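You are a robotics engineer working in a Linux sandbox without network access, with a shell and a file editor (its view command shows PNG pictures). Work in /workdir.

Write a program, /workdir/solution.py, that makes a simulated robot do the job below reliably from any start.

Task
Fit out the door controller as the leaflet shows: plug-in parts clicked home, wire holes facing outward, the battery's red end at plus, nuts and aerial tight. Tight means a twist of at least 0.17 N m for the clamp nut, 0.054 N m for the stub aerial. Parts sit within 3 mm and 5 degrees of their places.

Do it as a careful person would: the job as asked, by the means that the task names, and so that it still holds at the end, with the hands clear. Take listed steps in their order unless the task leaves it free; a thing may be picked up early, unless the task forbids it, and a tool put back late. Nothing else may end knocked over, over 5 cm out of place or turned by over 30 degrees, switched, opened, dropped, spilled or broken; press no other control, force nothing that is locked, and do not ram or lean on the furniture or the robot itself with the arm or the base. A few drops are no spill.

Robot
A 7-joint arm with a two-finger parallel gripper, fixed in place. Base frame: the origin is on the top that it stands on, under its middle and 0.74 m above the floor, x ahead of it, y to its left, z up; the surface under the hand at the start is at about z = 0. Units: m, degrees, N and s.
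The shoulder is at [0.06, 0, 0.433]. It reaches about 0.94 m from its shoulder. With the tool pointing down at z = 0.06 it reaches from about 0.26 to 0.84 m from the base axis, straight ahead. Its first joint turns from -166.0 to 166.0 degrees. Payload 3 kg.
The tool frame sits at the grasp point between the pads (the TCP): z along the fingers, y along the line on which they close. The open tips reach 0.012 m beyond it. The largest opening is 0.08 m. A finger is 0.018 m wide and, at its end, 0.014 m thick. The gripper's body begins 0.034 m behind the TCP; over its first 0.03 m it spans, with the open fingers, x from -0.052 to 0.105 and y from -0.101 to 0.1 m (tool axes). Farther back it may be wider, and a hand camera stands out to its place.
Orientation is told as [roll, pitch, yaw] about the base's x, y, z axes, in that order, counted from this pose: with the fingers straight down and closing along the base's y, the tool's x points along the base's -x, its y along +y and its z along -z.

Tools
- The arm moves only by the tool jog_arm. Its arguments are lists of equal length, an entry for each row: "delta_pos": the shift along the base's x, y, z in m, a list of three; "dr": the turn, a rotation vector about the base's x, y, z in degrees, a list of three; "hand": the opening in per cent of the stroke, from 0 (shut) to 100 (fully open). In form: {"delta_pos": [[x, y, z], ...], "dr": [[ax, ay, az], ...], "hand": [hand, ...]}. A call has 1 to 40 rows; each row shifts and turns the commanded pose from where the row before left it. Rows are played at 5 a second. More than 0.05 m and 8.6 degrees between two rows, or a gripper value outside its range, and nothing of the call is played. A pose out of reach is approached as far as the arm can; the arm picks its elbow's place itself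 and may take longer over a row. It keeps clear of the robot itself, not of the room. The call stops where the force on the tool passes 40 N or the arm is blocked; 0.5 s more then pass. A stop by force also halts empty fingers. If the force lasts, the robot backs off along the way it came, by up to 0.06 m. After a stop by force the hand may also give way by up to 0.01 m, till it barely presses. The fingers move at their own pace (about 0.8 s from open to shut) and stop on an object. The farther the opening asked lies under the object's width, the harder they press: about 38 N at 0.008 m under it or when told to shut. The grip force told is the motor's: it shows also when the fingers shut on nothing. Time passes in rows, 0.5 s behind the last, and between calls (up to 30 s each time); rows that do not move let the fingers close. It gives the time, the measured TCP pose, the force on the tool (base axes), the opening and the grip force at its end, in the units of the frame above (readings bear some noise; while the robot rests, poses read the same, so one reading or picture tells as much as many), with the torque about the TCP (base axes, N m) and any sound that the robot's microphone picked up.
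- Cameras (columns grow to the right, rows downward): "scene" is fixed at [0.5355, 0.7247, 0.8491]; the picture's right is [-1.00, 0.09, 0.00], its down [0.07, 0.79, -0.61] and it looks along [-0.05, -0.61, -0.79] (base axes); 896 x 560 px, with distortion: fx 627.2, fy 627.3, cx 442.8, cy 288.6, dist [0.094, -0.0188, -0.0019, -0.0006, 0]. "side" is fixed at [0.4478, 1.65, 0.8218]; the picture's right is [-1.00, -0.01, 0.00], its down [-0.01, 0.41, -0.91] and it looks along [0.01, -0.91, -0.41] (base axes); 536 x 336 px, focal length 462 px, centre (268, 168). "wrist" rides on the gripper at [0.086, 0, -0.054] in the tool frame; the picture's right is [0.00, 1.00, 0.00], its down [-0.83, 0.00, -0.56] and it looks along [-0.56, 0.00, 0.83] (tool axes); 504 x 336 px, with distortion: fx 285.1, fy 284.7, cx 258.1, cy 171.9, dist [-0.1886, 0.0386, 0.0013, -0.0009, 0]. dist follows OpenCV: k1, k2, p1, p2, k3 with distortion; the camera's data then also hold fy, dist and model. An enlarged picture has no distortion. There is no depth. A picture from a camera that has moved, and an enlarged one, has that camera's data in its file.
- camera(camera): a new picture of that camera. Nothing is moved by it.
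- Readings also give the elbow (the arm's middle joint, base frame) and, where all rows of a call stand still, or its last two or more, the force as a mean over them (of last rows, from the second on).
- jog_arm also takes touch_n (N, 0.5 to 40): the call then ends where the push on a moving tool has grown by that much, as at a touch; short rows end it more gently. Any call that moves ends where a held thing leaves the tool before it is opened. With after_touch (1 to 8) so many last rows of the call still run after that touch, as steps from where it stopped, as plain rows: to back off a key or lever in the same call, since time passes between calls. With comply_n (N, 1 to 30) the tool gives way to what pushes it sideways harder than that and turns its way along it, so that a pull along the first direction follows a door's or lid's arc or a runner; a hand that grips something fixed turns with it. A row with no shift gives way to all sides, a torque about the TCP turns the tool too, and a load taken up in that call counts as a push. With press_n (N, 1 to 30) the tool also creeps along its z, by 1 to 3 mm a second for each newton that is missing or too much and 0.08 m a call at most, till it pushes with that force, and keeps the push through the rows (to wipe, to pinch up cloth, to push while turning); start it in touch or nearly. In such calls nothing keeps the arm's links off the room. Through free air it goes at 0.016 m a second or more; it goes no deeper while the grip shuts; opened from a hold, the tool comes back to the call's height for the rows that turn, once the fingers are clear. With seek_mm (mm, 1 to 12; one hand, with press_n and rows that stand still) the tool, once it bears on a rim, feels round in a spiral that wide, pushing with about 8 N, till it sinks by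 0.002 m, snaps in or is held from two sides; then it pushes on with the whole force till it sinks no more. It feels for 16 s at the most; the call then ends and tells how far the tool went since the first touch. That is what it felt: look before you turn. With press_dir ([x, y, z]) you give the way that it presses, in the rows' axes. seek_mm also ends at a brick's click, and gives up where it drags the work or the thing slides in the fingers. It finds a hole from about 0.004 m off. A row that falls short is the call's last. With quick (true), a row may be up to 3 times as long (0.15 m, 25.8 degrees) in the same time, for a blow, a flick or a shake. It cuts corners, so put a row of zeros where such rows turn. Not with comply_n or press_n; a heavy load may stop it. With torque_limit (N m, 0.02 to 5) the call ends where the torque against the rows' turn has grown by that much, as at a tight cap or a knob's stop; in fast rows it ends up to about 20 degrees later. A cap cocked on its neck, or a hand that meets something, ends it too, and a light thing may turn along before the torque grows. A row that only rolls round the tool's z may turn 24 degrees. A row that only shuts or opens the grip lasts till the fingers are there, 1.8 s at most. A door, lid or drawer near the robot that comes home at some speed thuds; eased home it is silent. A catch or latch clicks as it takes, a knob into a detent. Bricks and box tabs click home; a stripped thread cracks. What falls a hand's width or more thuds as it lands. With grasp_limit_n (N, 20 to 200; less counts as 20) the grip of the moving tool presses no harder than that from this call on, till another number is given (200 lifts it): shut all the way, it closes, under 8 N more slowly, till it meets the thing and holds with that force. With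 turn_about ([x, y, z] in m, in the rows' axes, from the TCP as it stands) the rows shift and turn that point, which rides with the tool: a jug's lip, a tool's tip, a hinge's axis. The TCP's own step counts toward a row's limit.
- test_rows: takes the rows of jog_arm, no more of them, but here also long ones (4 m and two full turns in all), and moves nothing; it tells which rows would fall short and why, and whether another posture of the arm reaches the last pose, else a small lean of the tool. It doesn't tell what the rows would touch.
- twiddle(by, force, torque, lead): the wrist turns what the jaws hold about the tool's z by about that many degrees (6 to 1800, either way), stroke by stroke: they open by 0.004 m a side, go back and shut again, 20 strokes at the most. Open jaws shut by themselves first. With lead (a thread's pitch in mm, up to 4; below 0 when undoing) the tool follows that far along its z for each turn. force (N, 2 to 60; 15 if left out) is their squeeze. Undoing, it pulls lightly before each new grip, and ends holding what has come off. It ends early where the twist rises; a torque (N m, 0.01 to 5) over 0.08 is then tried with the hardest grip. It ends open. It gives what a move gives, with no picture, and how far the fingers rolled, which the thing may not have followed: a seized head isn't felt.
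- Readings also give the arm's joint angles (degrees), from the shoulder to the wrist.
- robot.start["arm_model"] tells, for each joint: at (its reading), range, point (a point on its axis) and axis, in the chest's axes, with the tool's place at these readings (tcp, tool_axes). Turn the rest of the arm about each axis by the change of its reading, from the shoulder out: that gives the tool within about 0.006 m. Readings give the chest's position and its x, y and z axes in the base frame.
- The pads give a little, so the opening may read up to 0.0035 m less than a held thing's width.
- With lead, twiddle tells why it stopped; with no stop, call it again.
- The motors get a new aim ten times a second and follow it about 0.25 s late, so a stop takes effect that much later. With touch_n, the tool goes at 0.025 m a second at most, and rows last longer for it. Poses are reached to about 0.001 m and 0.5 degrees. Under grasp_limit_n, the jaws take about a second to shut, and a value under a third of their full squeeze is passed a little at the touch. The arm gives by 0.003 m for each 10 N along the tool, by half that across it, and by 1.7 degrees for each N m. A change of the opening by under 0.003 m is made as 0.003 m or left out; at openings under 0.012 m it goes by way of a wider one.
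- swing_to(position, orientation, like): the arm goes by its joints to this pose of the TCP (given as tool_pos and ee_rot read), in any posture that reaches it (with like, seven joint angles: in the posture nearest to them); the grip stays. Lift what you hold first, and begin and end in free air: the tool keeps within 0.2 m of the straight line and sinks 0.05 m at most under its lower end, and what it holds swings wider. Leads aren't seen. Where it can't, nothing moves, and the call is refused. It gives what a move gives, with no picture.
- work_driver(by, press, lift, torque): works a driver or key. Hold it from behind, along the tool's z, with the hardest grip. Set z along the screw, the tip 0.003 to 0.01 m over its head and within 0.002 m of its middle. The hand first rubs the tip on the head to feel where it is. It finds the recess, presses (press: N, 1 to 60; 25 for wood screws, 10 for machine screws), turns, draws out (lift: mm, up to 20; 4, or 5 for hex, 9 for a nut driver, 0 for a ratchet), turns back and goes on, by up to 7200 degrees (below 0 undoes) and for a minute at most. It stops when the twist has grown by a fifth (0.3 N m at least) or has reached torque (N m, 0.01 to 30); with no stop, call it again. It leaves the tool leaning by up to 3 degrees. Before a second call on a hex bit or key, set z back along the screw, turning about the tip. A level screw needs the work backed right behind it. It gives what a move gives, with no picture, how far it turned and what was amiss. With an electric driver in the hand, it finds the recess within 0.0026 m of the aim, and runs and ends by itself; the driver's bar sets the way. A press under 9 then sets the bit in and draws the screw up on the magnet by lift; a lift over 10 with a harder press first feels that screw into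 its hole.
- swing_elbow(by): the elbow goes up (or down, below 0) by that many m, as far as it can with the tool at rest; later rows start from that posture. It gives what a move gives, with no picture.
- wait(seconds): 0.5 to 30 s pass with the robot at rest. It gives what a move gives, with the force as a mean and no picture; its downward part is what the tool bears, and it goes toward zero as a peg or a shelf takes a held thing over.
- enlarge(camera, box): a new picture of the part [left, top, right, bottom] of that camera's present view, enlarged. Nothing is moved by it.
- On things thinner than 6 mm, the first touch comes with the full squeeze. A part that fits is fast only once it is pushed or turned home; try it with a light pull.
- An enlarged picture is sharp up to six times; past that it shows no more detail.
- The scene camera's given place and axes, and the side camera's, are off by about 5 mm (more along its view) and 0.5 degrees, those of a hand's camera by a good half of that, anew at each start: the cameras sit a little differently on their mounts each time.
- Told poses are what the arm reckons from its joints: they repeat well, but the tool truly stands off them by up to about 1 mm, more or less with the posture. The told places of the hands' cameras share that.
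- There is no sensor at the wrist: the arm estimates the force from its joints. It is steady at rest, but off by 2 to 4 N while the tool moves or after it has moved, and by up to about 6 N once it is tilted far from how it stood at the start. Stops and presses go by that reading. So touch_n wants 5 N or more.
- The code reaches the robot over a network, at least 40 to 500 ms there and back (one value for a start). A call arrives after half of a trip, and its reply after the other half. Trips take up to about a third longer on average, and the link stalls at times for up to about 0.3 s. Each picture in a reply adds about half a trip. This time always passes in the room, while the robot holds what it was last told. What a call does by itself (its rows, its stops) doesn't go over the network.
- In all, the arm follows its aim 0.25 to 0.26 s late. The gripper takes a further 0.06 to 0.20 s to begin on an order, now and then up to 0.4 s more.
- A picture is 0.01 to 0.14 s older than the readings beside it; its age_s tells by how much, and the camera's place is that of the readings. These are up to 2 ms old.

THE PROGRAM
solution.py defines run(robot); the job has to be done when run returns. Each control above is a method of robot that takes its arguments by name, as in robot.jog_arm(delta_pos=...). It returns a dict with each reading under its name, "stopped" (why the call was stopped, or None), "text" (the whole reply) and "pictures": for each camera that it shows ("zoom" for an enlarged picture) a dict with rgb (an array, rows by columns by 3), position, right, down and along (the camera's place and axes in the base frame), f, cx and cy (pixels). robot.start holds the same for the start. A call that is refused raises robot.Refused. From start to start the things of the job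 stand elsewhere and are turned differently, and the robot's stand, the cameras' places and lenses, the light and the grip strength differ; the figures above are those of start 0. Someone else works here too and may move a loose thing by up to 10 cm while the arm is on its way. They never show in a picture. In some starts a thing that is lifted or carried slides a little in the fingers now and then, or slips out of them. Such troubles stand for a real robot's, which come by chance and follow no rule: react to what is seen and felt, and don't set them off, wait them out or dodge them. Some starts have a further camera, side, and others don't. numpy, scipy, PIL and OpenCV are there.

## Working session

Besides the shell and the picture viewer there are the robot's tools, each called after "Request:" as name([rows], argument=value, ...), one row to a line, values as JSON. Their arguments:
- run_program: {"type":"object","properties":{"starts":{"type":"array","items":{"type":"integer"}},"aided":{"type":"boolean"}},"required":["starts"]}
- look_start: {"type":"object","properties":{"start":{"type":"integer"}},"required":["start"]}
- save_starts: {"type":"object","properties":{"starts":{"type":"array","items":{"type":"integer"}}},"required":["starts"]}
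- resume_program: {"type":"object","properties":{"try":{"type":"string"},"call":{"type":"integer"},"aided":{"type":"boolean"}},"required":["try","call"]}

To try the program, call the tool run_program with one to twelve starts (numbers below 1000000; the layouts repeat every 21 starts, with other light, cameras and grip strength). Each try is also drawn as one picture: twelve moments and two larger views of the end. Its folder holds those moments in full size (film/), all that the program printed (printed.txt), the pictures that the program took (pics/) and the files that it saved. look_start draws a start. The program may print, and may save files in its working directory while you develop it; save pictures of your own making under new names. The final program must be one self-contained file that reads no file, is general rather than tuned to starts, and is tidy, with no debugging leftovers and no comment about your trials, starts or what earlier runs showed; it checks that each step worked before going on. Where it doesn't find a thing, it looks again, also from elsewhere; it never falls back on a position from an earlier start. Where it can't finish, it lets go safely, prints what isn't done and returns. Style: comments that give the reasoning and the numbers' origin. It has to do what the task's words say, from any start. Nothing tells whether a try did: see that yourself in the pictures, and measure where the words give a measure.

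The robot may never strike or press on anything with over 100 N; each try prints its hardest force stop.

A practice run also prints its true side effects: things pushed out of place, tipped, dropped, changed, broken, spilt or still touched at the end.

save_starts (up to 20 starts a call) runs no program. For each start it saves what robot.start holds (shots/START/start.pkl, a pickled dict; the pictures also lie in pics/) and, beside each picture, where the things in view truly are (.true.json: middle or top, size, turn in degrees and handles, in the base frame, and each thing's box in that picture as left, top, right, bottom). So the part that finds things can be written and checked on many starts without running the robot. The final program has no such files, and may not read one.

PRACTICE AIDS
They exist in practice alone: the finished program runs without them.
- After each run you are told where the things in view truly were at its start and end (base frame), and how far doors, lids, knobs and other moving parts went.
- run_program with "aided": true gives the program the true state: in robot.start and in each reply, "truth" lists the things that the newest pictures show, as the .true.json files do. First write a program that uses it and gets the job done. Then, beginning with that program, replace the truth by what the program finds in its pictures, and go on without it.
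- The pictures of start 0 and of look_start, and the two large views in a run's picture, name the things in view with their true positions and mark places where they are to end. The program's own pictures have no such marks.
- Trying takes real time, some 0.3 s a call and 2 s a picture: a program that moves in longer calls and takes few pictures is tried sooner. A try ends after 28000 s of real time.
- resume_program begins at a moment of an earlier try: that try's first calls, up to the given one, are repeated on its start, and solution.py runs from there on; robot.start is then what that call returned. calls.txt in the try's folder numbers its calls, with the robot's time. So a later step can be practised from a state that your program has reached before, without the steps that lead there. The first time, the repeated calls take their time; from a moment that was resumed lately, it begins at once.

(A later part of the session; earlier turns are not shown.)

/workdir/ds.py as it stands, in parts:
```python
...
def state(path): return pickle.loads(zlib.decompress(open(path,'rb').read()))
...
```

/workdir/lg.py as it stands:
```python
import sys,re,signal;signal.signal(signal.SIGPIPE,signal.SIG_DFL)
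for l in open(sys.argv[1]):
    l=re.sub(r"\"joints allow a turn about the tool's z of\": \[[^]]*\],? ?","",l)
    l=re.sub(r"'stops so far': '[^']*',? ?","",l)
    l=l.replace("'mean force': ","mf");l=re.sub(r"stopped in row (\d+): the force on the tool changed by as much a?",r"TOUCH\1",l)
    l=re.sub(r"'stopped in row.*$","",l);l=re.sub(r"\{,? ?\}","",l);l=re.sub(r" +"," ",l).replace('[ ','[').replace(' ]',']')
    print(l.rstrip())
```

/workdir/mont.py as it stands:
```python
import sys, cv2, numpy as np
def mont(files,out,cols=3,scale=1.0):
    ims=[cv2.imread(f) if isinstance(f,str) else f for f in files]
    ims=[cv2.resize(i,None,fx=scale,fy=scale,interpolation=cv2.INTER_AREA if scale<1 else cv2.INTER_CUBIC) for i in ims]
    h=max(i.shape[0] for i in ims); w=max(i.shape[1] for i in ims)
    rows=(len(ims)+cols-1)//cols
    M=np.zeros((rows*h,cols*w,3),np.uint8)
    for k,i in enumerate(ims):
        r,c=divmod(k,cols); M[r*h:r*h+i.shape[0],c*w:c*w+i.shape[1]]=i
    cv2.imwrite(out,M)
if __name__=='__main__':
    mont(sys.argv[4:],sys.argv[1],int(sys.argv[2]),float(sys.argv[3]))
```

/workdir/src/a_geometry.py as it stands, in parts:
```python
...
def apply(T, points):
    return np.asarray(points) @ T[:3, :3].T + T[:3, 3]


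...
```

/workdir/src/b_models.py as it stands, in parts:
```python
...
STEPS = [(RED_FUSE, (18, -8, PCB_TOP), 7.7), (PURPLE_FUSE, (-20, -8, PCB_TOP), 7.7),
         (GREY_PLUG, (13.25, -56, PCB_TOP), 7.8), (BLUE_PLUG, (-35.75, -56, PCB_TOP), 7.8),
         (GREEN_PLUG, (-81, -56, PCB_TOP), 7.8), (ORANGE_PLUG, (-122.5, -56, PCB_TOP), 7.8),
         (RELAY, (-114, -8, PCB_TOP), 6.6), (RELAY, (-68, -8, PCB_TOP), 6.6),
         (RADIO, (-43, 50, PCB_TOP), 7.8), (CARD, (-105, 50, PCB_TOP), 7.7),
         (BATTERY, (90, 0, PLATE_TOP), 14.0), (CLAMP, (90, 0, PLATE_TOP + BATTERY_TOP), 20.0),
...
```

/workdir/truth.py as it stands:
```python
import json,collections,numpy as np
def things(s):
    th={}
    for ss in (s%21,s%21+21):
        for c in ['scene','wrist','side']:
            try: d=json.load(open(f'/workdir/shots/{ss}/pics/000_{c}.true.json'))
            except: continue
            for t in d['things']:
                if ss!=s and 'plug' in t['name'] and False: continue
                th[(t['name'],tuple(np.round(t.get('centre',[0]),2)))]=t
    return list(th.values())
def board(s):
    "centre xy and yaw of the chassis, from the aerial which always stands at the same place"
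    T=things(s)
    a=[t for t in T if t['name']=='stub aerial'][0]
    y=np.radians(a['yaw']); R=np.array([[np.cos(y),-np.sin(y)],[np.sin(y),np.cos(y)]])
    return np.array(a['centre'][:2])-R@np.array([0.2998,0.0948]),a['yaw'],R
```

View /workdir/v/m1.png

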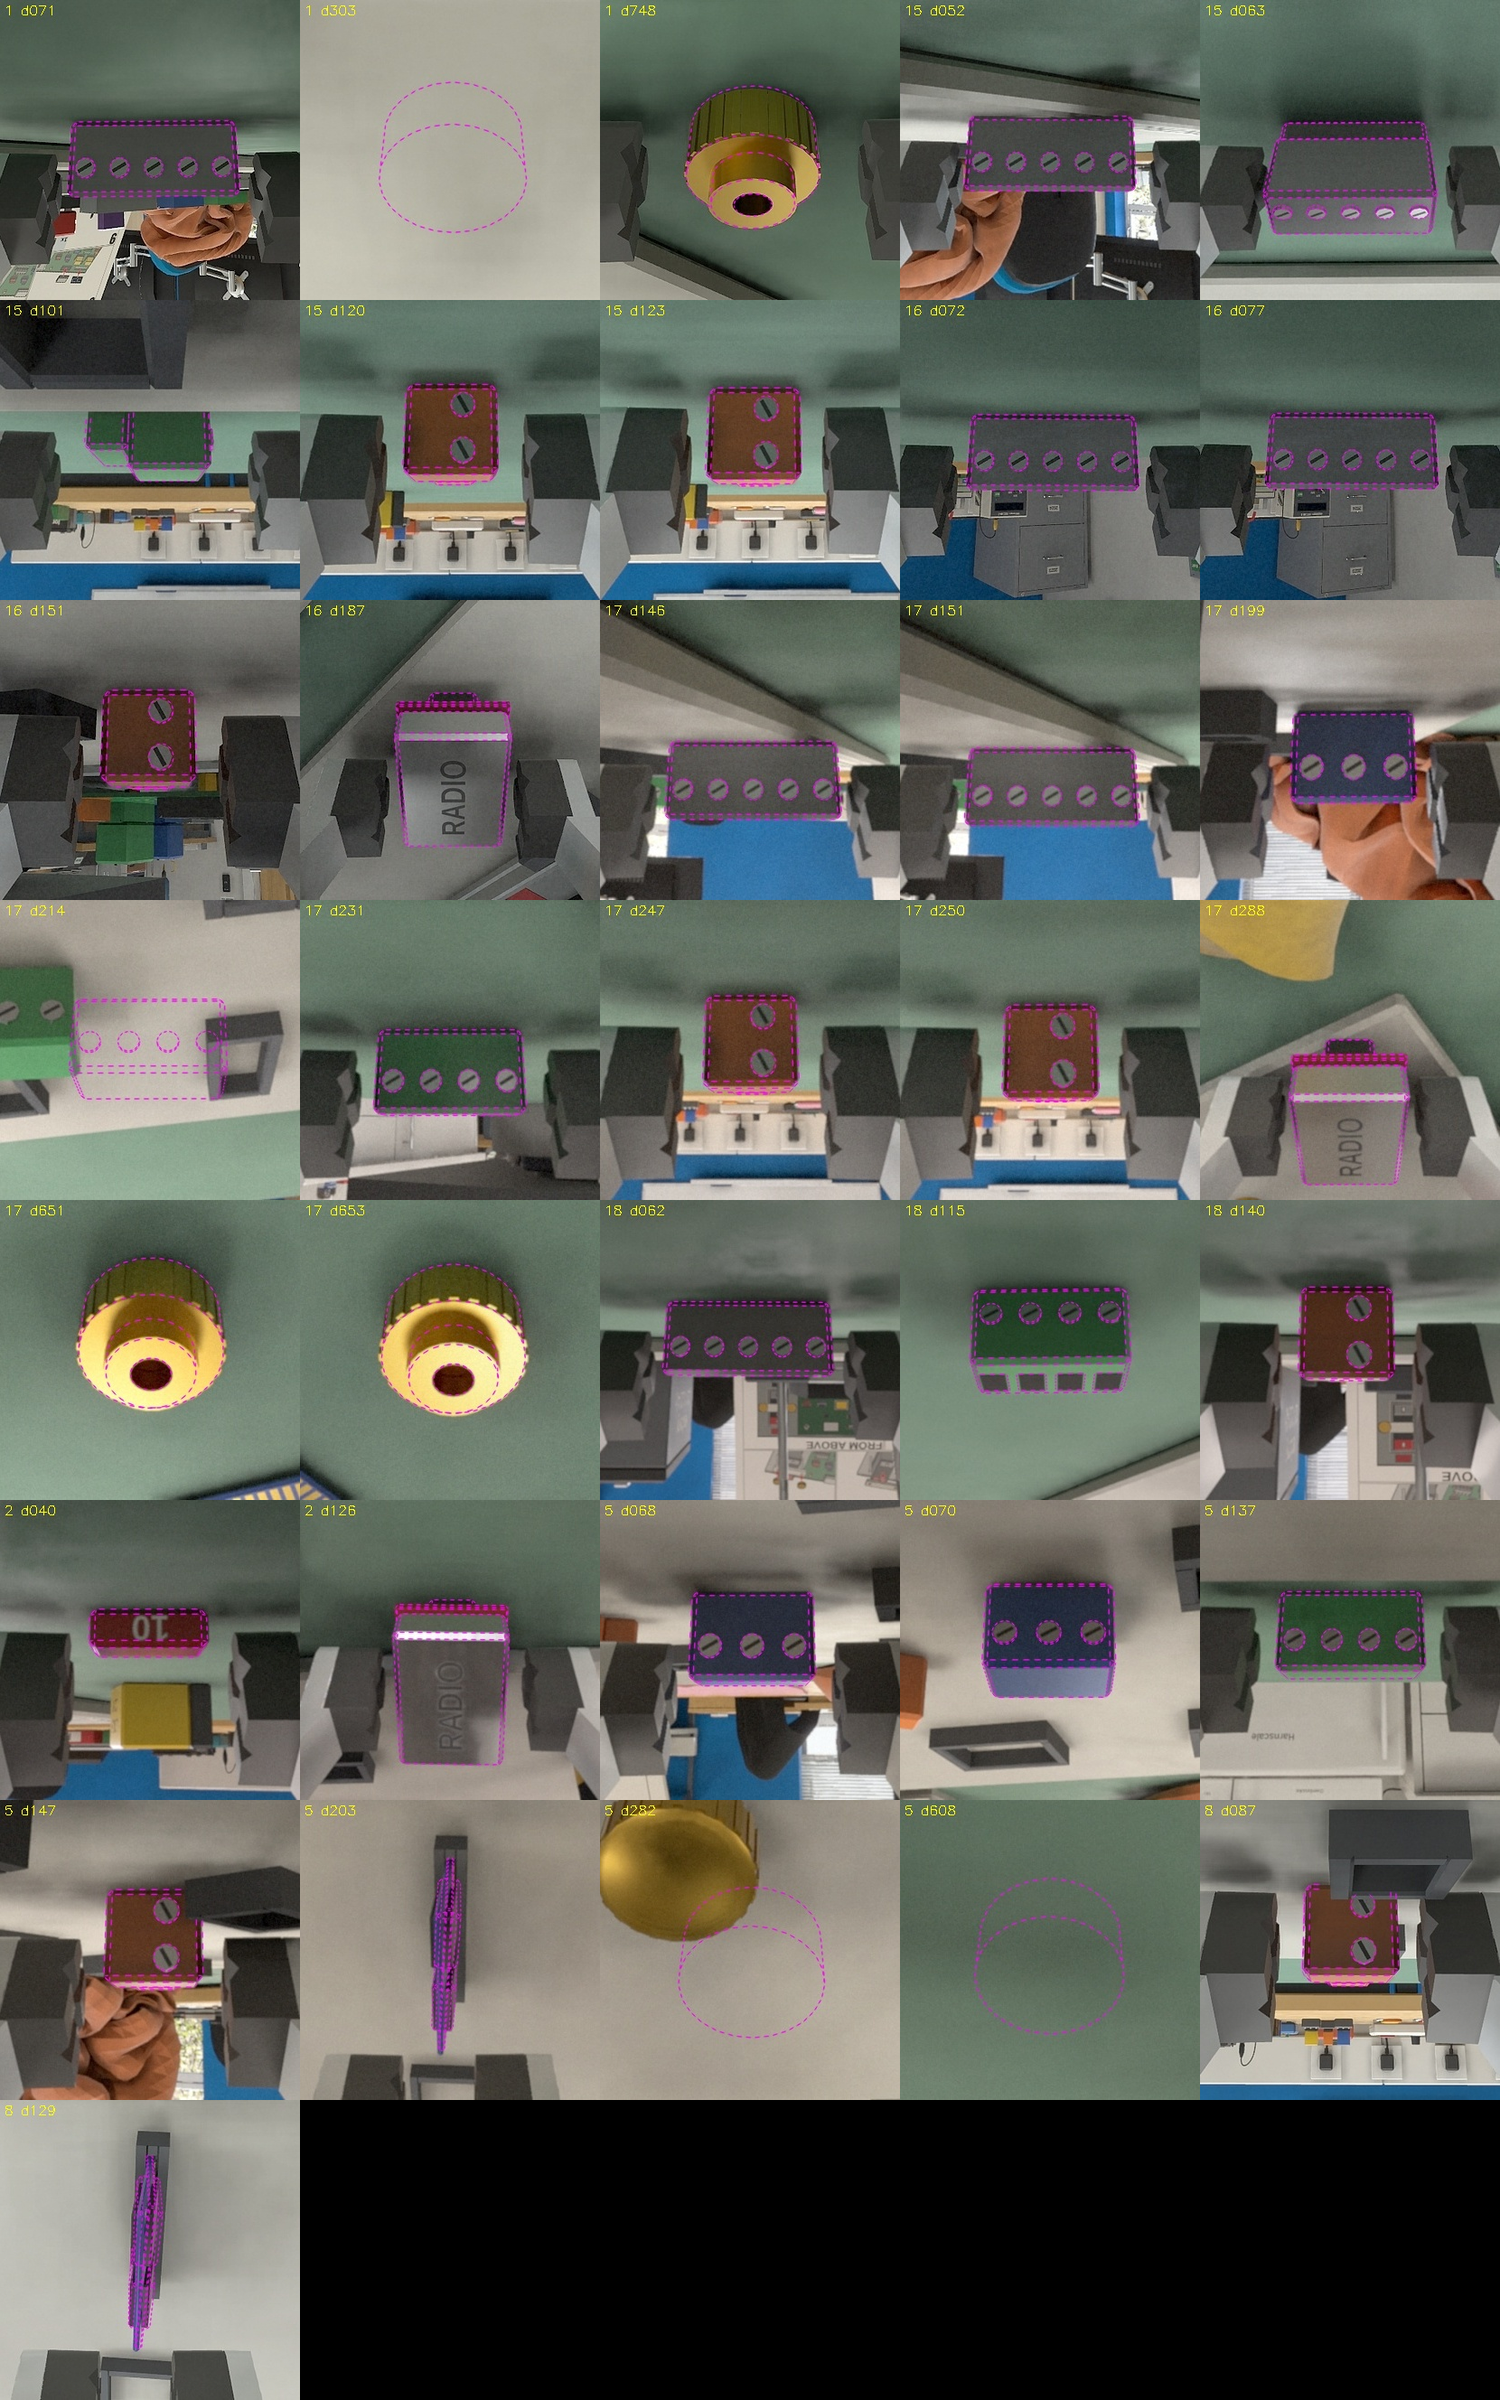

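```bash
cd /workdir && python3 - <<'E'
import glob,re,numpy as np,collections
R=collections.defaultdict(list);C=collections.defaultdict(list);T=collections.Counter()
for d in sorted(glob.glob('runs/014_start*')):
    kind=None
    for l in open(d+'/out.txt'):
        w=l.split()
        if len(w)>3 and w[2]=='PLAN' and 'none' not in l: kind=' '.join(w[3:w.index('up')])
        if len(w)>3 and w[2]=='shares': R[kind].append(float(re.findall(r'-?\d+\.\d*',l)[0]))
        if len(w)>3 and w[2]=='CHECK':
            x=re.findall(r'-?\d+\.\d*',l)
            if x: C[kind].append(float(x[0]))
            if 'moved' in l or 'False' in l:
                if 'nut' not in kind: print(d[9:],kind,re.sub(' +',' ',l.strip())[:150])
        if len(w)>3 and w[2]=='RECOVERED': T[kind,' '.join(w[4:])[:50]]+=1
for k,v in R.items(): print(k,len(v),np.sort(v)[:6],'| hold',np.sort(C[k])[:6],np.median(C[k]))
for k,v in T.items():
    if 'not where' not in k[1]: print(k,v)
E
```

```text
start1 blue plug 495 748 CHECK True [0.33 0.87 0.87 0.41 0.87 0.87 0.87 0.87 0.51 0.87] moved [-0.2 -0.1 3.4 0.3 1.7 0.2]
start1 blue plug 544 815 CHECK True [0.52 0.63 0.69 0.59 0.62 0.73 0.41 0.32 0.36 0.41] moved [-0.2 0.1 -2.4 0.8 -9.1 -0.6]
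start1 blue plug 553 829 CHECK True [0.3 0.35 0.36 0.41 0.38 0.3 0.31 0.45 0.39 0.38] moved [ 6.2 0. 1. -0.1 -28. 0.1]
start1 blue plug 564 843 CHECK True [0.34 0.49 0.37 0.48 0.39 0.45 0.34 0.39 0.33 0.43] moved [ 0. -0.1 -0.3 -0.6 7.7 0.3]
start1 blue plug 586 870 CHECK True [0.38 0.52 0.5 0.46 0.43 0.46 0.47 0.43 0.35 0.47] moved [-1. -0. 0. -0. 5.5 -0.2]
start1 blue plug 597 883 CHECK False [0.3 0.38 0.29 0.35 0.4 0.36 0.39 0.39 0.36 0.29]
start1 blue plug 627 933 CHECK True [0.37 0.84 0.82 0.6 0.83 0.83 0.7 0.41 0.49 0.39] moved [-0.2 0. 2.2 -0.4 -1.1 0.1]
start1 relay 761 1126 CHECK True [0.42 0.68 0.79 0.59 0.65 0.79 0.59 0.59 0.79 0.59] moved [-3. 0. 3.6 -0. -2.3 0.2]
start15 relay 833 1482 CHECK True [0.67 0.86] moved [ 1. 0. 1.4 -0.2 9.2 0.1]
start17 purple fuse 258 408 CHECK True [0.57 0.74 0.73 0.67 0.75 0.73 0.31 0.29 0.74 0.29] moved [ 1.8 0.1 -0.6 -0. -2.7 -0. ]
start17 purple fuse 272 427 CHECK True [0.42 0.6 0.8 0.36 0.47 0.38 0.43 0.56 0.56 0.49] moved [-2.6 0. -3.7 -0.1 -8.3 -0. ]
start17 purple fuse 277 435 CHECK True [0.59 0.74 0.62 0.71 0.59 0.77 0.31 0.4 0.33 0.36] moved [-1. -0.1 -0.3 -0.3 -5.2 0.3]
start17 purple fuse 311 494 CHECK True [0.49 0.5 0.63 0.5 0.38 0.49 0.36 0.41 0.45 0.44] moved [ -0.2 0.1 -3.9 0.3 -23.1 0.4]
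start17 green plug 668 1047 CHECK True [0.25 0.71 0.53 0.71 0.71 0.71 0.72 0.34 0.42 0.37] moved [-0.1 0. 1.6 0.1 2.8 0.1]
start17 relay 856 1330 CHECK True [0.55 0.73 0.75 0.59 0.71 0.75 0.59 0.36 0.34 0.31] moved [-1.5 0. 1.1 -0. -5.3 0.1]
start18 relay 892 1255 CHECK True [0.31 0.58 0.64 0.43 0.31 0.33 0.37 0.19 0.35 0.25] moved [-7.8 0. 3.7 -0.1 -6.5 0.4]
start18 radio module 921 1296 CHECK True [0.63 0.77] moved [-0.1 -0. -0.3 -0.2 0.1 0.3]
start2 blue plug 468 661 CHECK True [0.79 0.93] moved [-0.6 0.2 0.2 0.3 -0.6 0.4]
red fuse 37 [0.67 0.72 0.73 0.75 0.75 0.75] | hold [0.71 0.75 0.75 0.77 0.78 0.78] 0.81
purple fuse 28 [0.7  0.71 0.72 0.72 0.76 0.76] | hold [0.42 0.49 0.52 0.54 0.55 0.57] 0.78
grey plug 95 [0.61 0.63 0.66 0.67 0.67 0.67] | hold [0.62 0.63 0.65 0.65 0.7  0.71] 0.76
blue plug 58 [0.3  0.62 0.66 0.66 0.68 0.71] | hold [0.3  0.3  0.33 0.34 0.37 0.38] 0.79
green plug 39 [0.63 0.67 0.69 0.7  0.7  0.71] | hold [0.25 0.72 0.76 0.76 0.77 0.79] 0.83
orange plug 42 [0.67 0.74 0.78 0.78 0.78 0.79] | hold [0.7  0.73 0.75 0.8  0.82 0.84] 0.87
relay 54 [0.3  0.57 0.57 0.61 0.71 0.72] | hold [0.31 0.42 0.55 0.66 0.67 0.67] 0.76
radio module 19 [0.68 0.73 0.76 0.76 0.77 0.77] | hold [0.63 0.75 0.76 0.76 0.78 0.8 ] 0.83
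speech card 138 [0.35 0.42 0.43 0.45 0.45 0.47] | hold [0.42 0.42 0.43 0.43 0.43 0.43] 0.46
battery 16 [0.56 0.58 0.61 0.63 0.63 0.65] | hold [0.57 0.57 0.61 0.61 0.62 0.63] 0.635
battery clamp 20 [0.5  0.75 0.76 0.76 0.76 0.84] | hold [0.71 0.71 0.74 0.75 0.75 0.76] 0.77
clamp nut 516 [0.3  0.54 0.54 0.54 0.58 0.66] | hold [0.2  0.4  0.51 0.51 0.51 0.52] 0.81
stub aerial 18 [0.72 0.76 0.76 0.76 0.77 0.77] | hold [0.59 0.65 0.65 0.65 0.66 0.67] 0.71
('grey plug', 'the part slipped out of the fingers') 3
('blue plug', 'the part has slid too far between the pads') 2
('clamp nut', 'the part does not go in') 123
('clamp nut', 'the part has slid too far between the pads') 77
('clamp nut', 'the part slipped out of the fingers') 4
('red fuse', 'the part slipped out of the fingers') 1
('blue plug', 'the part slipped out of the fingers') 1
('orange plug', 'there is no way to take the part') 16
('relay', 'the part has slid too far between the pads') 1
('stub aerial', 'the part has slid too far between the pads') 1
('stub aerial', 'there is no way to take the part') 16
('clamp nut', 'the fingers met something above the part') 9
('purple fuse', 'the part has slid too far between the pads') 1
('speech card', 'the part does not go in') 2
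('speech card', 'there is no way to take the part') 1
('clamp nut', 'stopped on the way: out of reach') 1
('green plug', 'the part slipped out of the fingers') 1
('relay', 'the part slipped out of the fingers') 1
('battery', 'there is no way to take the part') 1
('green plug', 'there is no way to take the part') 1
```

```bash
cd /workdir && python3 lg.py runs/014_start1/out.txt | awk '$1>=480 && $1<=660' | grep -v -E "low_route|touch_n': (32|30)| fit d|shares|jog \{'touch_n': 10" | cut -c1-150; awk '$1>=480 && $1<=660' runs/014_start1/truth.txt | cut -d' ' -f1,5- | awk 'NR%2==0' | head -40
```

```text
480 728 jog {'touch_n': 7} [0. 0. -41.] z 23.6 F [0.9, 1.0, 0.1] o 30.4
481 728 look_again d109 [0. -0.1 0. -0.4 0.2 0.]
487 736 REFUSED swing_to it found no way there; nothing moved from [-35.0, -1.7, -7.4, 136.0, -86.3, 21.2, -154.4] {'position': [0.39942733134288916, 
495 748 CHECK True [0.33 0.87 0.87 0.41 0.87 0.87 0.87 0.87 0.51 0.87] moved [-0.2 -0.1 3.4 0.3 1.7 0.2]
497 752 jog {'touch_n': 6} [0. 0. -45.9] z 22.4 F [2.7, 0.2, 0.4] o 21.8
498 753 jog {'touch_n': 5} [0. 0. -6.] z 18.9 F [2.6, 0.8, 0.9] o 21.8 TOUCH4
499 754 jog {'touch_n': 5} [0. 0. -2.9] z 18.9 F [0.8, 0.5, -0.9] o 21.8 TOUCH2
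507 764 interpret d121 blue plug 2 score 622 lead 193 [0.82 0.9] [399.3 -236.5 8.1] up [-0. 1. -0.] 1.8
507 764 PLAN blue plug up [-0. 1. -0.] width 22.5 30 at [0. 15.4 23.4] lean 55 (-35, 'SEAT') 0.5
511 773 look_again d122 [-0. 0. -0. 0. -0. -0.]
513 777 jog {'touch_n': 7} [0. 0. -45.7] z 23.8 F [1.6, 1.8, 2.0] o 30.8
514 777 look_again d123 [-0.1 0.1 -0.1 0.1 0. -0.]
527 794 CHECK True [0.86 0.83]
529 797 jog {'touch_n': 8} [0. 0. -31.2] z 58.4 F [2.5, 0.0, 3.7] o 21.4
530 797 CHECK True [0.84 0.82]
532 797 line_up d128 [0.1 -0.3 0.1 0. 0.2 -0.1]
532 797 LINEUP shift [0.1 -0.3 0.2]
534 800 jog {'touch_n': 14} [0. 0. -20.9] z 54.0 F [3.0, 1.1, 0.8] o 21.4 TOUCH7
534 800 PUSH 14 left 11.0 clicked False
535 803 jog {'touch_n': 24} [0. 0. -19.2] z 48.3 F [-0.3, 0.1, 0.0] o 21.4 TOUCH9
535 803 PUSH 24 left 5.3 clicked False
537 804 CHECK True [0.77 0.79]
539 807 jog {'touch_n': 14} [0. 0. -16.] z 49.9 F [1.9, 0.1, 1.1] o 21.4 TOUCH6
539 807 PUSH 14 left 6.9 clicked False
540 809 jog {'touch_n': 24} [0. 0. -15.1] z 46.6 F [-1.1, 1.7, 5.8] o 21.4 TOUCH8
540 809 PUSH 24 left 3.6 clicked False
541 812 jog {'touch_n': 34} [0. 0. -14.8] z 43.4 F [0.2, 1.7, 7.3] o 21.6 stopped in row 10: the force on the tool passed its limit at
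541 812 PUSH 34 left 0.4 clicked False
542 814 jog {'touch_n': 40} [-0.1 -0.5 -14.9] z 43.1 F [0.1, 0.3, 5.6] o 21.6 stopped in row 8: the force on the tool passed its limit at
542 814 PUSH 45 left 0.1 clicked False
544 815 CHECK True [0.52 0.63 0.69 0.59 0.62 0.73 0.41 0.32 0.36 0.41] moved [-0.2 0.1 -2.4 0.8 -9.1 -0.6]
546 819 jog {'touch_n': 14} [0. 0. -15.9] z 50.5 F [0.3, -0.5, 2.2] o 21.6 TOUCH5
546 819 PUSH 14 left 7.4 clicked False
547 821 jog {'touch_n': 24} [0. 0. -15.6] z 46.2 F [2.0, 0.3, 1.9] o 21.6 TOUCH9
547 821 PUSH 24 left 3.1 clicked False
548 823 jog {'touch_n': 34} [0. 0. -14.3] z 41.5 F [-1.4, 1.4, 29.9] o 21.6
549 824 PUSH 34 left -1.6 clicked False
550 826 jog {'touch_n': 40} [0. 0. -12.9] z 40.2 F [-3.1, 2.9, 34.3] o 21.6
551 828 PUSH 45 left -2.9 clicked False
553 829 CHECK True [0.3 0.35 0.36 0.41 0.38 0.3 0.31 0.45 0.39 0.38] moved [6.2 0. 1. -0.1 -28. 0.1]
555 834 jog {'touch_n': 14} [0. 0. -15.] z 44.8 F [1.9, -1.6, 1.8] o 21.8
556 835 PUSH 14 left -3.9 clicked False
557 836 jog {'touch_n': 24} [0. 0. -4.3] z 43.4 F [0.0, 0.1, 8.2] o 21.8
558 837 PUSH 24 left -5.3 clicked False
559 838 jog {'touch_n': 34} [0. 0. -5.9] z 43.0 F [0.4, 0.4, 18.6] o 21.8
560 839 PUSH 34 left -5.7 clicked False
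561 841 jog {'touch_n': 40} [0. 0. -8.8] z 42.6 F [1.3, 0.8, 25.5] o 21.8
562 842 PUSH 45 left -6.1 clicked False
564 843 CHECK True [0.34 0.49 0.37 0.48 0.39 0.45 0.34 0.39 0.33 0.43] moved [0. -0.1 -0.3 -0.6 7.7 0.3]
566 848 jog {'touch_n': 14} [0. 0. -16.5] z 43.6 F [0.7, 0.3, 1.8] o 21.8
567 849 PUSH 14 left -4.7 clicked False
568 850 jog {'touch_n': 24} [0. 0. -3.5] z 42.0 F [0.6, 0.8, 7.1] o 21.8
569 851 PUSH 24 left -6.3 clicked False
570 852 jog {'touch_n': 34} [0. 0. -4.9] z 41.9 F [-0.7, 1.0, 15.5] o 21.8
571 853 PUSH 34 left -6.4 clicked False
572 855 jog {'touch_n': 40} [0. 0. -8.1] z 40.8 F [4.9, -0.9, 26.0] o 21.8
573 855 PUSH 45 left -7.5 clicked False
575 857 CHECK True [0.39 0.48 0.4 0.5 0.47 0.39 0.49 0.46 0.25 0.46]
577 861 jog {'touch_n': 14} [0. 0. -16.] z 43.6 F [1.2, 0.3, 2.3] o 21.8
578 862 PUSH 14 left -4.7 clicked False
579 863 jog {'touch_n': 24} [0. 0. -3.5] z 40.4 F [0.2, -0.1, 1.7] o 21.8
580 864 PUSH 24 left -7.9 clicked False
581 865 jog {'touch_n': 34} [0. 0. -3.3] z 39.9 F [1.9, -3.7, 11.1] o 21.8
582 866 PUSH 34 left -8.4 clicked False
583 868 jog {'touch_n': 40} [0. 0. -6.1] z 39.8 F [1.7, -4.2, 22.5] o 21.8
584 868 PUSH 45 left -8.5 clicked False
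586 870 CHECK True [0.38 0.52 0.5 0.46 0.43 0.46 0.47 0.43 0.35 0.47] moved [-1. -0. 0. -0. 5.5 -0.2]
588 874 jog {'touch_n': 14} [0. 0. -16.5] z 42.8 F [1.6, 1.1, 0.0] o 21.8
589 875 PUSH 14 left -5.0 clicked False
590 876 jog {'touch_n': 24} [0. 0. -3.2] z 40.2 F [0.4, -0.8, 3.2] o 21.8
591 877 PUSH 24 left -7.6 clicked False
592 878 jog {'touch_n': 34} [0. 0. -3.6] z 40.2 F [-1.1, -1.3, 11.9] o 21.8
593 879 PUSH 34 left -7.6 clicked False
594 881 jog {'touch_n': 40} [0. 0. -6.9] z 40.1 F [-3.5, -2.3, 26.5] o 21.8
595 882 PUSH 45 left -7.7 clicked False
597 883 CHECK False [0.3 0.38 0.29 0.35 0.4 0.36 0.39 0.39 0.36 0.29]
597 883 TROUBLE in enter the part has slid too far between the pads
597 883 TROUBLE in seat the part has slid too far between the pads
602 894 jog {'touch_n': 6} [0. 0. -44.] z 36.4 F [2.5, -0.2, 0.2] o 21.8
603 896 jog {'touch_n': 5} [0. 0. -16.] z 21.1 F [1.2, 2.0, 0.9] o 21.8
611 906 interpret d184 blue plug 2 score 517 lead 161 [0.82 0.63] [391.2 -235.2 8.1] up [-0. -1. -0.] 2.2
611 906 RECOVERED from the part has slid too far between the pads
611 906 PLAN blue plug up [-0. -1. -0.] width 22.5 30 at [0. -9. 25.4] lean 45 (-45, 'SEAT') 0.6
615 914 look_again d185 [-0.2 0.5 0. -0. -0. -0.1]
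617 918 jog {'touch_n': 7} [0. 0. -49.9] z 16.8 F [1.0, 1.0, 3.3] o 30.8
618 918 look_again d186 [0.1 -0.1 0.1 -0. -0.1 -0.]
627 933 CHECK True [0.37 0.84 0.82 0.6 0.83 0.83 0.7 0.41 0.49 0.39] moved [-0.2 0. 2.2 -0.4 -1.1 0.1]
629 936 jog {'touch_n': 8} [0. 0. -30.5] z 62.0 F [1.3, 0.4, 2.6] o 21.4
630 936 CHECK True [0.85 0.86]
632 936 line_up d199 [0.2 0.3 -0.2 0. -0.1 -0.1]
632 936 LINEUP shift [0.3 0.3 -0.2]
634 942 jog {'touch_n': 14} [0. 0. -21.2] z 46.6 F [-1.6, 0.7, -2.3] o 21.4 TOUCH14 {'heard': 'snap'}
634 942 PUSH 14 left 0.4 clicked True
634 942 ENTERED at [0. 0. 0.] off [-0.7 -0.3 0.4]
636 945 FITTED blue plug cpu 181 real 2444
636 945 PLAN green plug up [-0. 1. -0.] width 30.0 38 at [0. 9.8 15.6] lean -15 (-15, 'stage [399. -223.] up [0. 1. 0.]') 3.2
640 955 look_again d200 [0.6 -0.1 -0.1 -0. -0. -0.]
642 960 jog {'touch_n': 7} [0. 0. -70.8] z 18.7 F [0.8, 0.0, 0.7] o 38.5
643 960 look_again d201 [-0.2 -0. -0.2 -0. 0.1 0.]
652 973 CHECK True [0.8 0.81]
654 978 jog {'touch_n': 6} [0. 0. -49.1] z 21.9 F [0.1, -0.6, 1.2] o 29.2
655 979 jog {'touch_n': 5} [0. 0. -6.] z 18.5 F [2.7, -0.1, 2.1] o 29.2 TOUCH4
656 980 jog {'touch_n': 5} [0. 0. -2.8] z 18.5 F [1.7, 0.5, 0.3] o 29.2 TOUCH2
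483 [0.224, 0.224, 0.016] -46.0 90 [0.008, 0.024]
505 [0.399, -0.236, 0.008] 0.0 90 [0.0, 0.016]
511 [0.399, -0.236, 0.008] 0.0 90 [0.0, 0.016]
516 [0.4, -0.236, 0.008] 0.0 90 [0.0, 0.016]
530 [0.383, -0.06, 0.047] -45.0 0 [0.035, 0.06]
532 [0.383, -0.06, 0.047] -45.0 0 [0.035, 0.06]
544 [0.385, -0.059, 0.043] -45.0 8 [0.03, 0.057]
564 [0.377, -0.069, 0.051] -46.0 24 [0.036, 0.065]
586 [0.378, -0.065, 0.054] -46.0 37 [0.039, 0.068]
609 [0.391, -0.235, 0.008] -120.0 90 [0.0, 0.016]
615 [0.391, -0.235, 0.008] -120.0 90 [0.0, 0.016]
620 [0.391, -0.235, 0.008] -120.0 90 [0.0, 0.016]
630 [0.384, -0.061, 0.047] -45.0 0 [0.035, 0.06]
632 [0.384, -0.061, 0.048] -45.0 0 [0.035, 0.06]
643 [0.144, 0.314, 0.008] -77.0 90 [0.0, 0.016]
652 [0.399, -0.235, 0.06] 0.0 90 [0.052, 0.068]
```

```bash
cd /workdir && for s in 1 2 5 8 15 16 17 18; do echo == $s; grep -E "FAILED|no way to take" runs/014_start$s/out.txt | awk '{print $1,$3,$4,$5,$6,$7}' | uniq -c -f1 | head -8; done; grep -n "PLAN none" runs/014_start18/out.txt | awk '{print $1,$5,$6}' | uniq -c -f1| head; grep "interpret.*relay" runs/014_start15/out.txt | head -5 | cut -c1-150; cat src/e_room.py
```

```text
== 1
      1 2326 FAILED clamp nut cpu 489
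      1 2989 FAILED clamp nut cpu 749
== 2
      1 201 RECOVERED from there is no
      1 1101 FAILED speech card cpu 313
      1 2433 FAILED clamp nut cpu 561
      1 2806 FAILED speech card cpu 675
      1 3812 FAILED clamp nut cpu 863
== 5
      1 2259 FAILED clamp nut cpu 510
      1 3282 FAILED clamp nut cpu 712
== 8
      1 1874 FAILED clamp nut cpu 376
      1 3038 FAILED clamp nut cpu 594
== 15
     16 640 RECOVERED from there is no
      1 815 FAILED relay cpu 345 real
      1 2340 FAILED clamp nut cpu 610
     16 2413 RECOVERED from there is no
      1 2589 FAILED relay cpu 787 real
      1 3842 FAILED clamp nut cpu 1000
== 16
      1 600 FAILED grey plug cpu 221
      1 2302 FAILED clamp nut cpu 519
      1 2638 FAILED grey plug cpu 628
      1 3712 FAILED clamp nut cpu 831
== 17
      1 1244 RECOVERED from there is no
      1 1391 FAILED speech card cpu 413
      1 2385 FAILED clamp nut cpu 698
      1 2792 FAILED speech card cpu 832
      1 3356 FAILED clamp nut cpu 1020
== 18
      1 983 RECOVERED from there is no
      1 2575 FAILED clamp nut cpu 534
      1 4037 FAILED clamp nut cpu 765
      1 116:307 grey plug
      1 492:848 relay 0.5
      2 632:982 battery clamp
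108 156   interpret d005 relay 2 score 516 lead 119 [0.76 0.52] [ 625.7 -570.6    9.4] up [-0.01  1.    0.01] 1.3
113 166   interpret d006 relay 2 score -47 lead 144 [0.16 0.03] [  80.8 -260.1   22.5] up [-0.16 -0.06  0.98] 1.2
118 176   interpret d007 relay 2 score 761 lead 309 [0.82 0.67] [ 820.9 -169.6   13.3] up [0.   0.96 0.26] 1.4
651 1097   interpret d140 relay 2 score 751 lead 297 [0.66 0.75] [ 626.2 -570.3   10.5] up [-0.  1. -0.] 1.5
663 1122   interpret d141 relay 2 score 824 lead 337 [0.78 0.79] [ 625.8 -570.4    9. ] up [-0.  1.  0.] 1.2


# ---------------------------------------------------------------- what is in the hand's way

class Room:
    """The height of everything on the table, on a 1 mm grid round `centre`.

    A height map has no overhangs, so wherever the hand is free it can also rise straight up.
    """

    CELLS, UNIT = 1400, 0.1 * MM

    def __init__(self, joints, centre, things=(), heights=None, lid=0.0):
        self.joints, self.centre = joints, np.asarray(centre)[:2]
        self.origin = self.centre - self.CELLS * MM / 2
        self.heights = np.zeros((self.CELLS, self.CELLS), np.int16) if heights is None else heights.copy()
        self.spread = {0: self.heights}
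        # The lid is the height of whatever may stand anywhere without being known.
        self.lid = lid
        for shape, T in things:
            for piece in shape.pieces:
                self.stamp(piece, T)

    def with_things(self, things, lid=0.0):
        return Room(self.joints, self.centre, things, self.heights, lid)

    def spots(self, every=1):
        """The middles of the cells, at their heights."""
        x, y = np.meshgrid(*(self.origin[:, None] + (np.arange(0, self.CELLS, every) + 0.5) * MM), indexing='ij')
        return np.stack([x, y, self.heights[::every, ::every] * self.UNIT], -1)

    def stamp(self, piece, T):
        corners = (apply(T, piece.corners)[:, :2] - self.origin) / MM
        (i0, j0), (i1, j1) = np.clip([np.floor(corners.min(0)), np.ceil(corners.max(0))], 0, self.CELLS).astype(int)
        x, y = self.origin[0] + (np.arange(i0, i1)[:, None] + 0.5) * MM, self.origin[1] + (np.arange(j0, j1) + 0.5) * MM
        top, bottom = np.full((i1 - i0, j1 - j0), 2.0), np.full((i1 - i0, j1 - j0), -2.0)
        for a, b, c, d in piece.planes @ inv(T):
            level = -(a * x + b * y + d) / (c if abs(c) > 1e-6 else 1e-6)
            top, bottom = (np.minimum(top, level), bottom) if c > -1e-6 else (top, np.maximum(bottom, level))
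        patch = self.heights[i0:i1, j0:j1]
        patch[:] = np.maximum(patch, np.where(top >= bottom, top / self.UNIT, 0))

    def height(self, points, margin=0):
        """The greatest height within `margin` mm of each point."""
        if margin not in self.spread:
            size = 2 * margin + 1
            disc = cv2.getStructuringElement(cv2.MORPH_ELLIPSE if margin < 9 else cv2.MORPH_RECT, (size, size))
            self.spread[margin] = cv2.dilate(self.heights, disc)
        cell = ((points[..., :2] - self.origin) / MM).astype(np.int32).clip(0, self.CELLS - 1)
        return self.spread[margin][cell[..., 0], cell[..., 1]] * self.UNIT

    def gap(self, T, points, margin):
        """For each pose, how far the points carried by it stay above everything within `margin` mm of them."""
        batches = (place(T[i:i + 200], points) for i in range(0, len(T), 200))
        gaps = [(p[..., 2] - np.maximum(self.height(p, margin), self.lid)).min(-1) for p in batches]
        return np.concatenate(gaps) if gaps else np.zeros(0)

    def arm_gap(self, q):
        """How far the arm stays from the room and from itself."""
        if 'balls' not in self.spread:
            coarse = self.heights.reshape(self.CELLS // 10, 10, -1, 10).max((1, 3)) * self.UNIT
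            distance = np.maximum(np.hypot(*np.mgrid[-8:9, -8:9]) * 0.01 - 0.02, 0)
            cap = np.sqrt(np.maximum(BALL ** 2 - distance ** 2, 0))
            self.spread['balls'] = ndimage.grey_dilation(coarse, footprint=distance <= BALL, structure=cap, mode='nearest')
        T, balls = self.joints.chain(q)
        cell = ((balls[..., :2] - self.origin) / 0.01).astype(int).clip(0, self.CELLS // 10 - 1)
        above = (balls[..., 2] - np.maximum(self.spread['balls'][cell[..., 0], cell[..., 1]], self.lid + BALL)).min(-1)
        return np.minimum(above, self.joints.self_gap(q, T, balls))

    def postures(self, T, near, step):
        """Postures for each TCP pose, and their costs (infinite if not free); `near` favours short moves."""
        q = self.joints.postures(T, step)
        cost = np.nan_to_num(self.joints.strain(q), nan=np.inf)
        if near is not None:
            way = np.abs(q - near)
            cost = cost + np.nan_to_num(way.max(-1) / 250 + way.sum(-1) / 1500)
        # Where there are many poses, only the cheapest dozen of each are worth the test for collisions.
        order = np.argsort(cost, 1)[:, :max(12, 600 // max(len(T), 1))]
        q, cost = np.take_along_axis(q, order[..., None], 1), np.take_along_axis(cost, order, 1)
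        real = np.isfinite(cost)
        gap = self.arm_gap(q[real])
        cost[real] += np.where(gap > 0.008, 0.5 * np.maximum(1 - gap / 0.035, 0), np.inf)
        return q, cost

    def reach(self, T, near=None, step=10.0):
        """The best posture for each TCP pose, and its cost."""
        q, cost = self.postures(T, near, step)
        best = cost.argmin(1)
        return q[np.arange(len(T)), best], cost[np.arange(len(T)), best]

    def approach(self, T, height, near):
        """Up to three unlike postures, the best first, at a height over the TCP pose T, from which the arm can sink to it."""
        (low, high), cost = self.postures(np.array([T, shifted(T, Z * height)]), near, 3.0)
        change = np.nan_to_num(np.abs(high[:, None] - low).max(-1), nan=np.inf)
        total, found = cost[1] + np.where(change < 15 + 250 * height, cost[0] + change / 40, np.inf).min(1), []
        while len(found) < 3 and np.isfinite(total.min()):
            found.append(high[total.argmin()])
            total[np.abs(high - found[-1]).max(1) < 30] = np.inf
        return found

    def way_is_free(self, q0, q1, load):
        """Whether hand, load (points in the tool's frame) and arm stay clear while the joints run evenly from q0 to q1."""
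        share = np.linspace(0, 1, int(np.abs(q1 - q0).max() / 1.5) + 3)[:, None]
        q = q0 + share * (q1 - q0)
        T = self.joints.chain(q)[0]
        # The ends may be as tight as they are; away from them the way has to be wide.
        from_end = np.minimum(np.abs(q - q0).max(1), np.abs(q - q1).max(1))
        points, arm = np.vstack([HAND_SKIN, load]), self.arm_gap(q)
        tight, wide = self.gap(T[from_end <= 4], points, 4), self.gap(T[from_end > 4], points, 15)
        return ((tight > min(tight[0] - 0.002, 0.003)).all() and (wide > 0.02).all()
                and (arm > np.minimum(min(arm[0] - 0.002, 0) + 0.001 * from_end, 0.01)).all())

    def low_route(self, q0, q1, load):
        """Postures from q0 to q1 that keep the load low and over the table, in case it slips out; None if they are not free."""
        legs = int(np.abs(q1 - q0).max() / 30) + 1
        share = np.linspace(0, 1, 8 * legs + 1)[:, None]
        even = q0 + share * (q1 - q0)
        T = self.joints.chain(even)[0]
        # The hand turns as evenly running joints would turn it, but goes straight, only keeping its distance from the robot.
        line = (T[0, :3, 3] + share * (T[-1, :3, 3] - T[0, :3, 3]) - self.joints.shoulder)[:, :2]
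        out = np.linalg.norm(line, axis=1)
        T[:, :2, 3] = self.joints.shoulder[:2] + line * np.maximum(min(out[0], out[-1], 0.38) / out, 1)[:, None]
        ends = T[[0, -1], 2, 3]
        T[:, 2, 3] = ndimage.maximum_filter1d(T[:, 2, 3] + 0.032 - self.gap(T, np.vstack([HAND_SKIN, load]), 15), 17)
        found = self.joints.postures(T[::8], 2.0)
        way = found[np.arange(legs + 1), np.nan_to_num(((found - even[::8, None]) ** 2).sum(-1), nan=np.inf).argmin(1)]
        # Straight up at the start, or straight down at the end, only where that is more than a little.
        first, last = T[[0, -1], 2, 3] - ends < 0.012
        way = np.vstack([q0, way[int(first):legs + 1 - int(last)], q1])
        if np.isfinite(way).all() and all(np.abs(b - a).max() < 75 and self.way_is_free(a, b, load) for a, b in zip(way, way[1:])):
            return way[1:]
        return None

    def route(self, q0, q1, load):
        """The postures to swing through from q0 to q1: straight if that is free, else up, over and down."""
        nodes = [q0, q1]
        ends = self.joints.chain(np.array(nodes))[0]
        for rise in (0.05, 0.13, 0.25):
            for q, T in zip((q0, q1), ends):
                found, cost = self.reach(shifted(T, rise * Z)[None], q, 4.0)
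                nodes += [found[0]] if np.isfinite(cost[0]) else []
        # Easy postures with the hand 0.4 m over the table, 0.42 m out, join whatever else cannot be joined.
        bearings = np.degrees(np.arctan2(*(ends[:, 1::-1, 3] - self.joints.shoulder[1::-1]).T))
        nodes += [np.array([bearing, -15, 0, 140, 0, 55, roll]) for bearing, roll in
                  zip(np.linspace(*bearings, 3), np.linspace(q0[6], q1[6], 3))]
        # Postures strewn between the ends and those lead out of tight corners.
        rng = np.random.default_rng(0)
        share = rng.random((40, 7)) / 2 + rng.random((40, 1)) / 2
        strewn = np.vstack([q + share * (easy - q) for q, easy in ((q0, nodes[-3]), (q1, nodes[-1]))])
        gap = self.gap(self.joints.chain(strewn)[0], np.vstack([HAND_OUTLINE, load]), 15)
        nodes = np.vstack([nodes, strewn[(gap > 0.06) & (self.arm_gap(strewn) > 0.025)][::4]])
        seconds = 1 + np.abs(nodes[:, None] - nodes).max(-1) / 40
        free = {}
        while True:
            time, before = dijkstra(seconds, indices=0, return_predecessors=True)
            if not np.isfinite(time[1]):
                return None
            way = [1]
            while way[0] != 0:
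                way.insert(0, before[way[0]])
            for a, b in zip(way, way[1:]):
                if (a, b) not in free:
                    free[a, b] = self.way_is_free(nodes[a], nodes[b], load)
                if not free[a, b]:
                    seconds[a, b] = np.inf
                    break
            else:
                return nodes[way[1:]]

    def in_sight(self, eyes, points, clear=0.03):
        """Which eyes have a free line to which points (the two broadcast), not counting its last `clear` m."""
        way = eyes - points
        along = clear + np.linspace(0, 1, 30) ** 1.7 * (np.linalg.norm(way, axis=-1, keepdims=True) - clear)
        line = points[..., None, :] + unit(way)[..., None, :] * along[..., None]
        past_robot = np.linalg.norm(line[..., :2] - self.joints.shoulder[:2], axis=-1) > 0.09
        return ((line[..., 2] > self.height(line, 4)) & past_robot).all(-1)
```

```bash
cd /workdir && python3 - <<'E'
from ds import *
from mont import mont
import glob
S=state('runs/014_start15/stock.pkz');H=S['heights'].astype(float)/10
im=cv2.applyColorMap(np.clip(H*2,0,255).astype(np.uint8),cv2.COLORMAP_JET)
o=S['centre']-0.7
for (T,f),st in zip(S['parts'],STEPS):
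    if T is not None:
        m=apply(T,st[0].shape.middle);c=((m[:2]-o)*1e3).astype(int);cv2.circle(im,(int(c[1]),int(c[0])),12,(255,255,255),2)
cv2.imwrite('tmp/a.png',cv2.resize(im,(664,664)))
mont(['tmp/a.png',glob.glob('runs/014_start15/d005_*.jpg')[0],glob.glob('runs/014_start15/d140_*.jpg')[0],sorted(glob.glob('runs/014_start15/film/*'))[0]],'v/m1.png',2)
print(sorted(glob.glob('runs/014_start15/film/*'))[:3])
E
```

```text
['runs/014_start15/film/00_0s.png', 'runs/014_start15/film/01_97s.png', 'runs/014_start15/film/02_241s.png']
```

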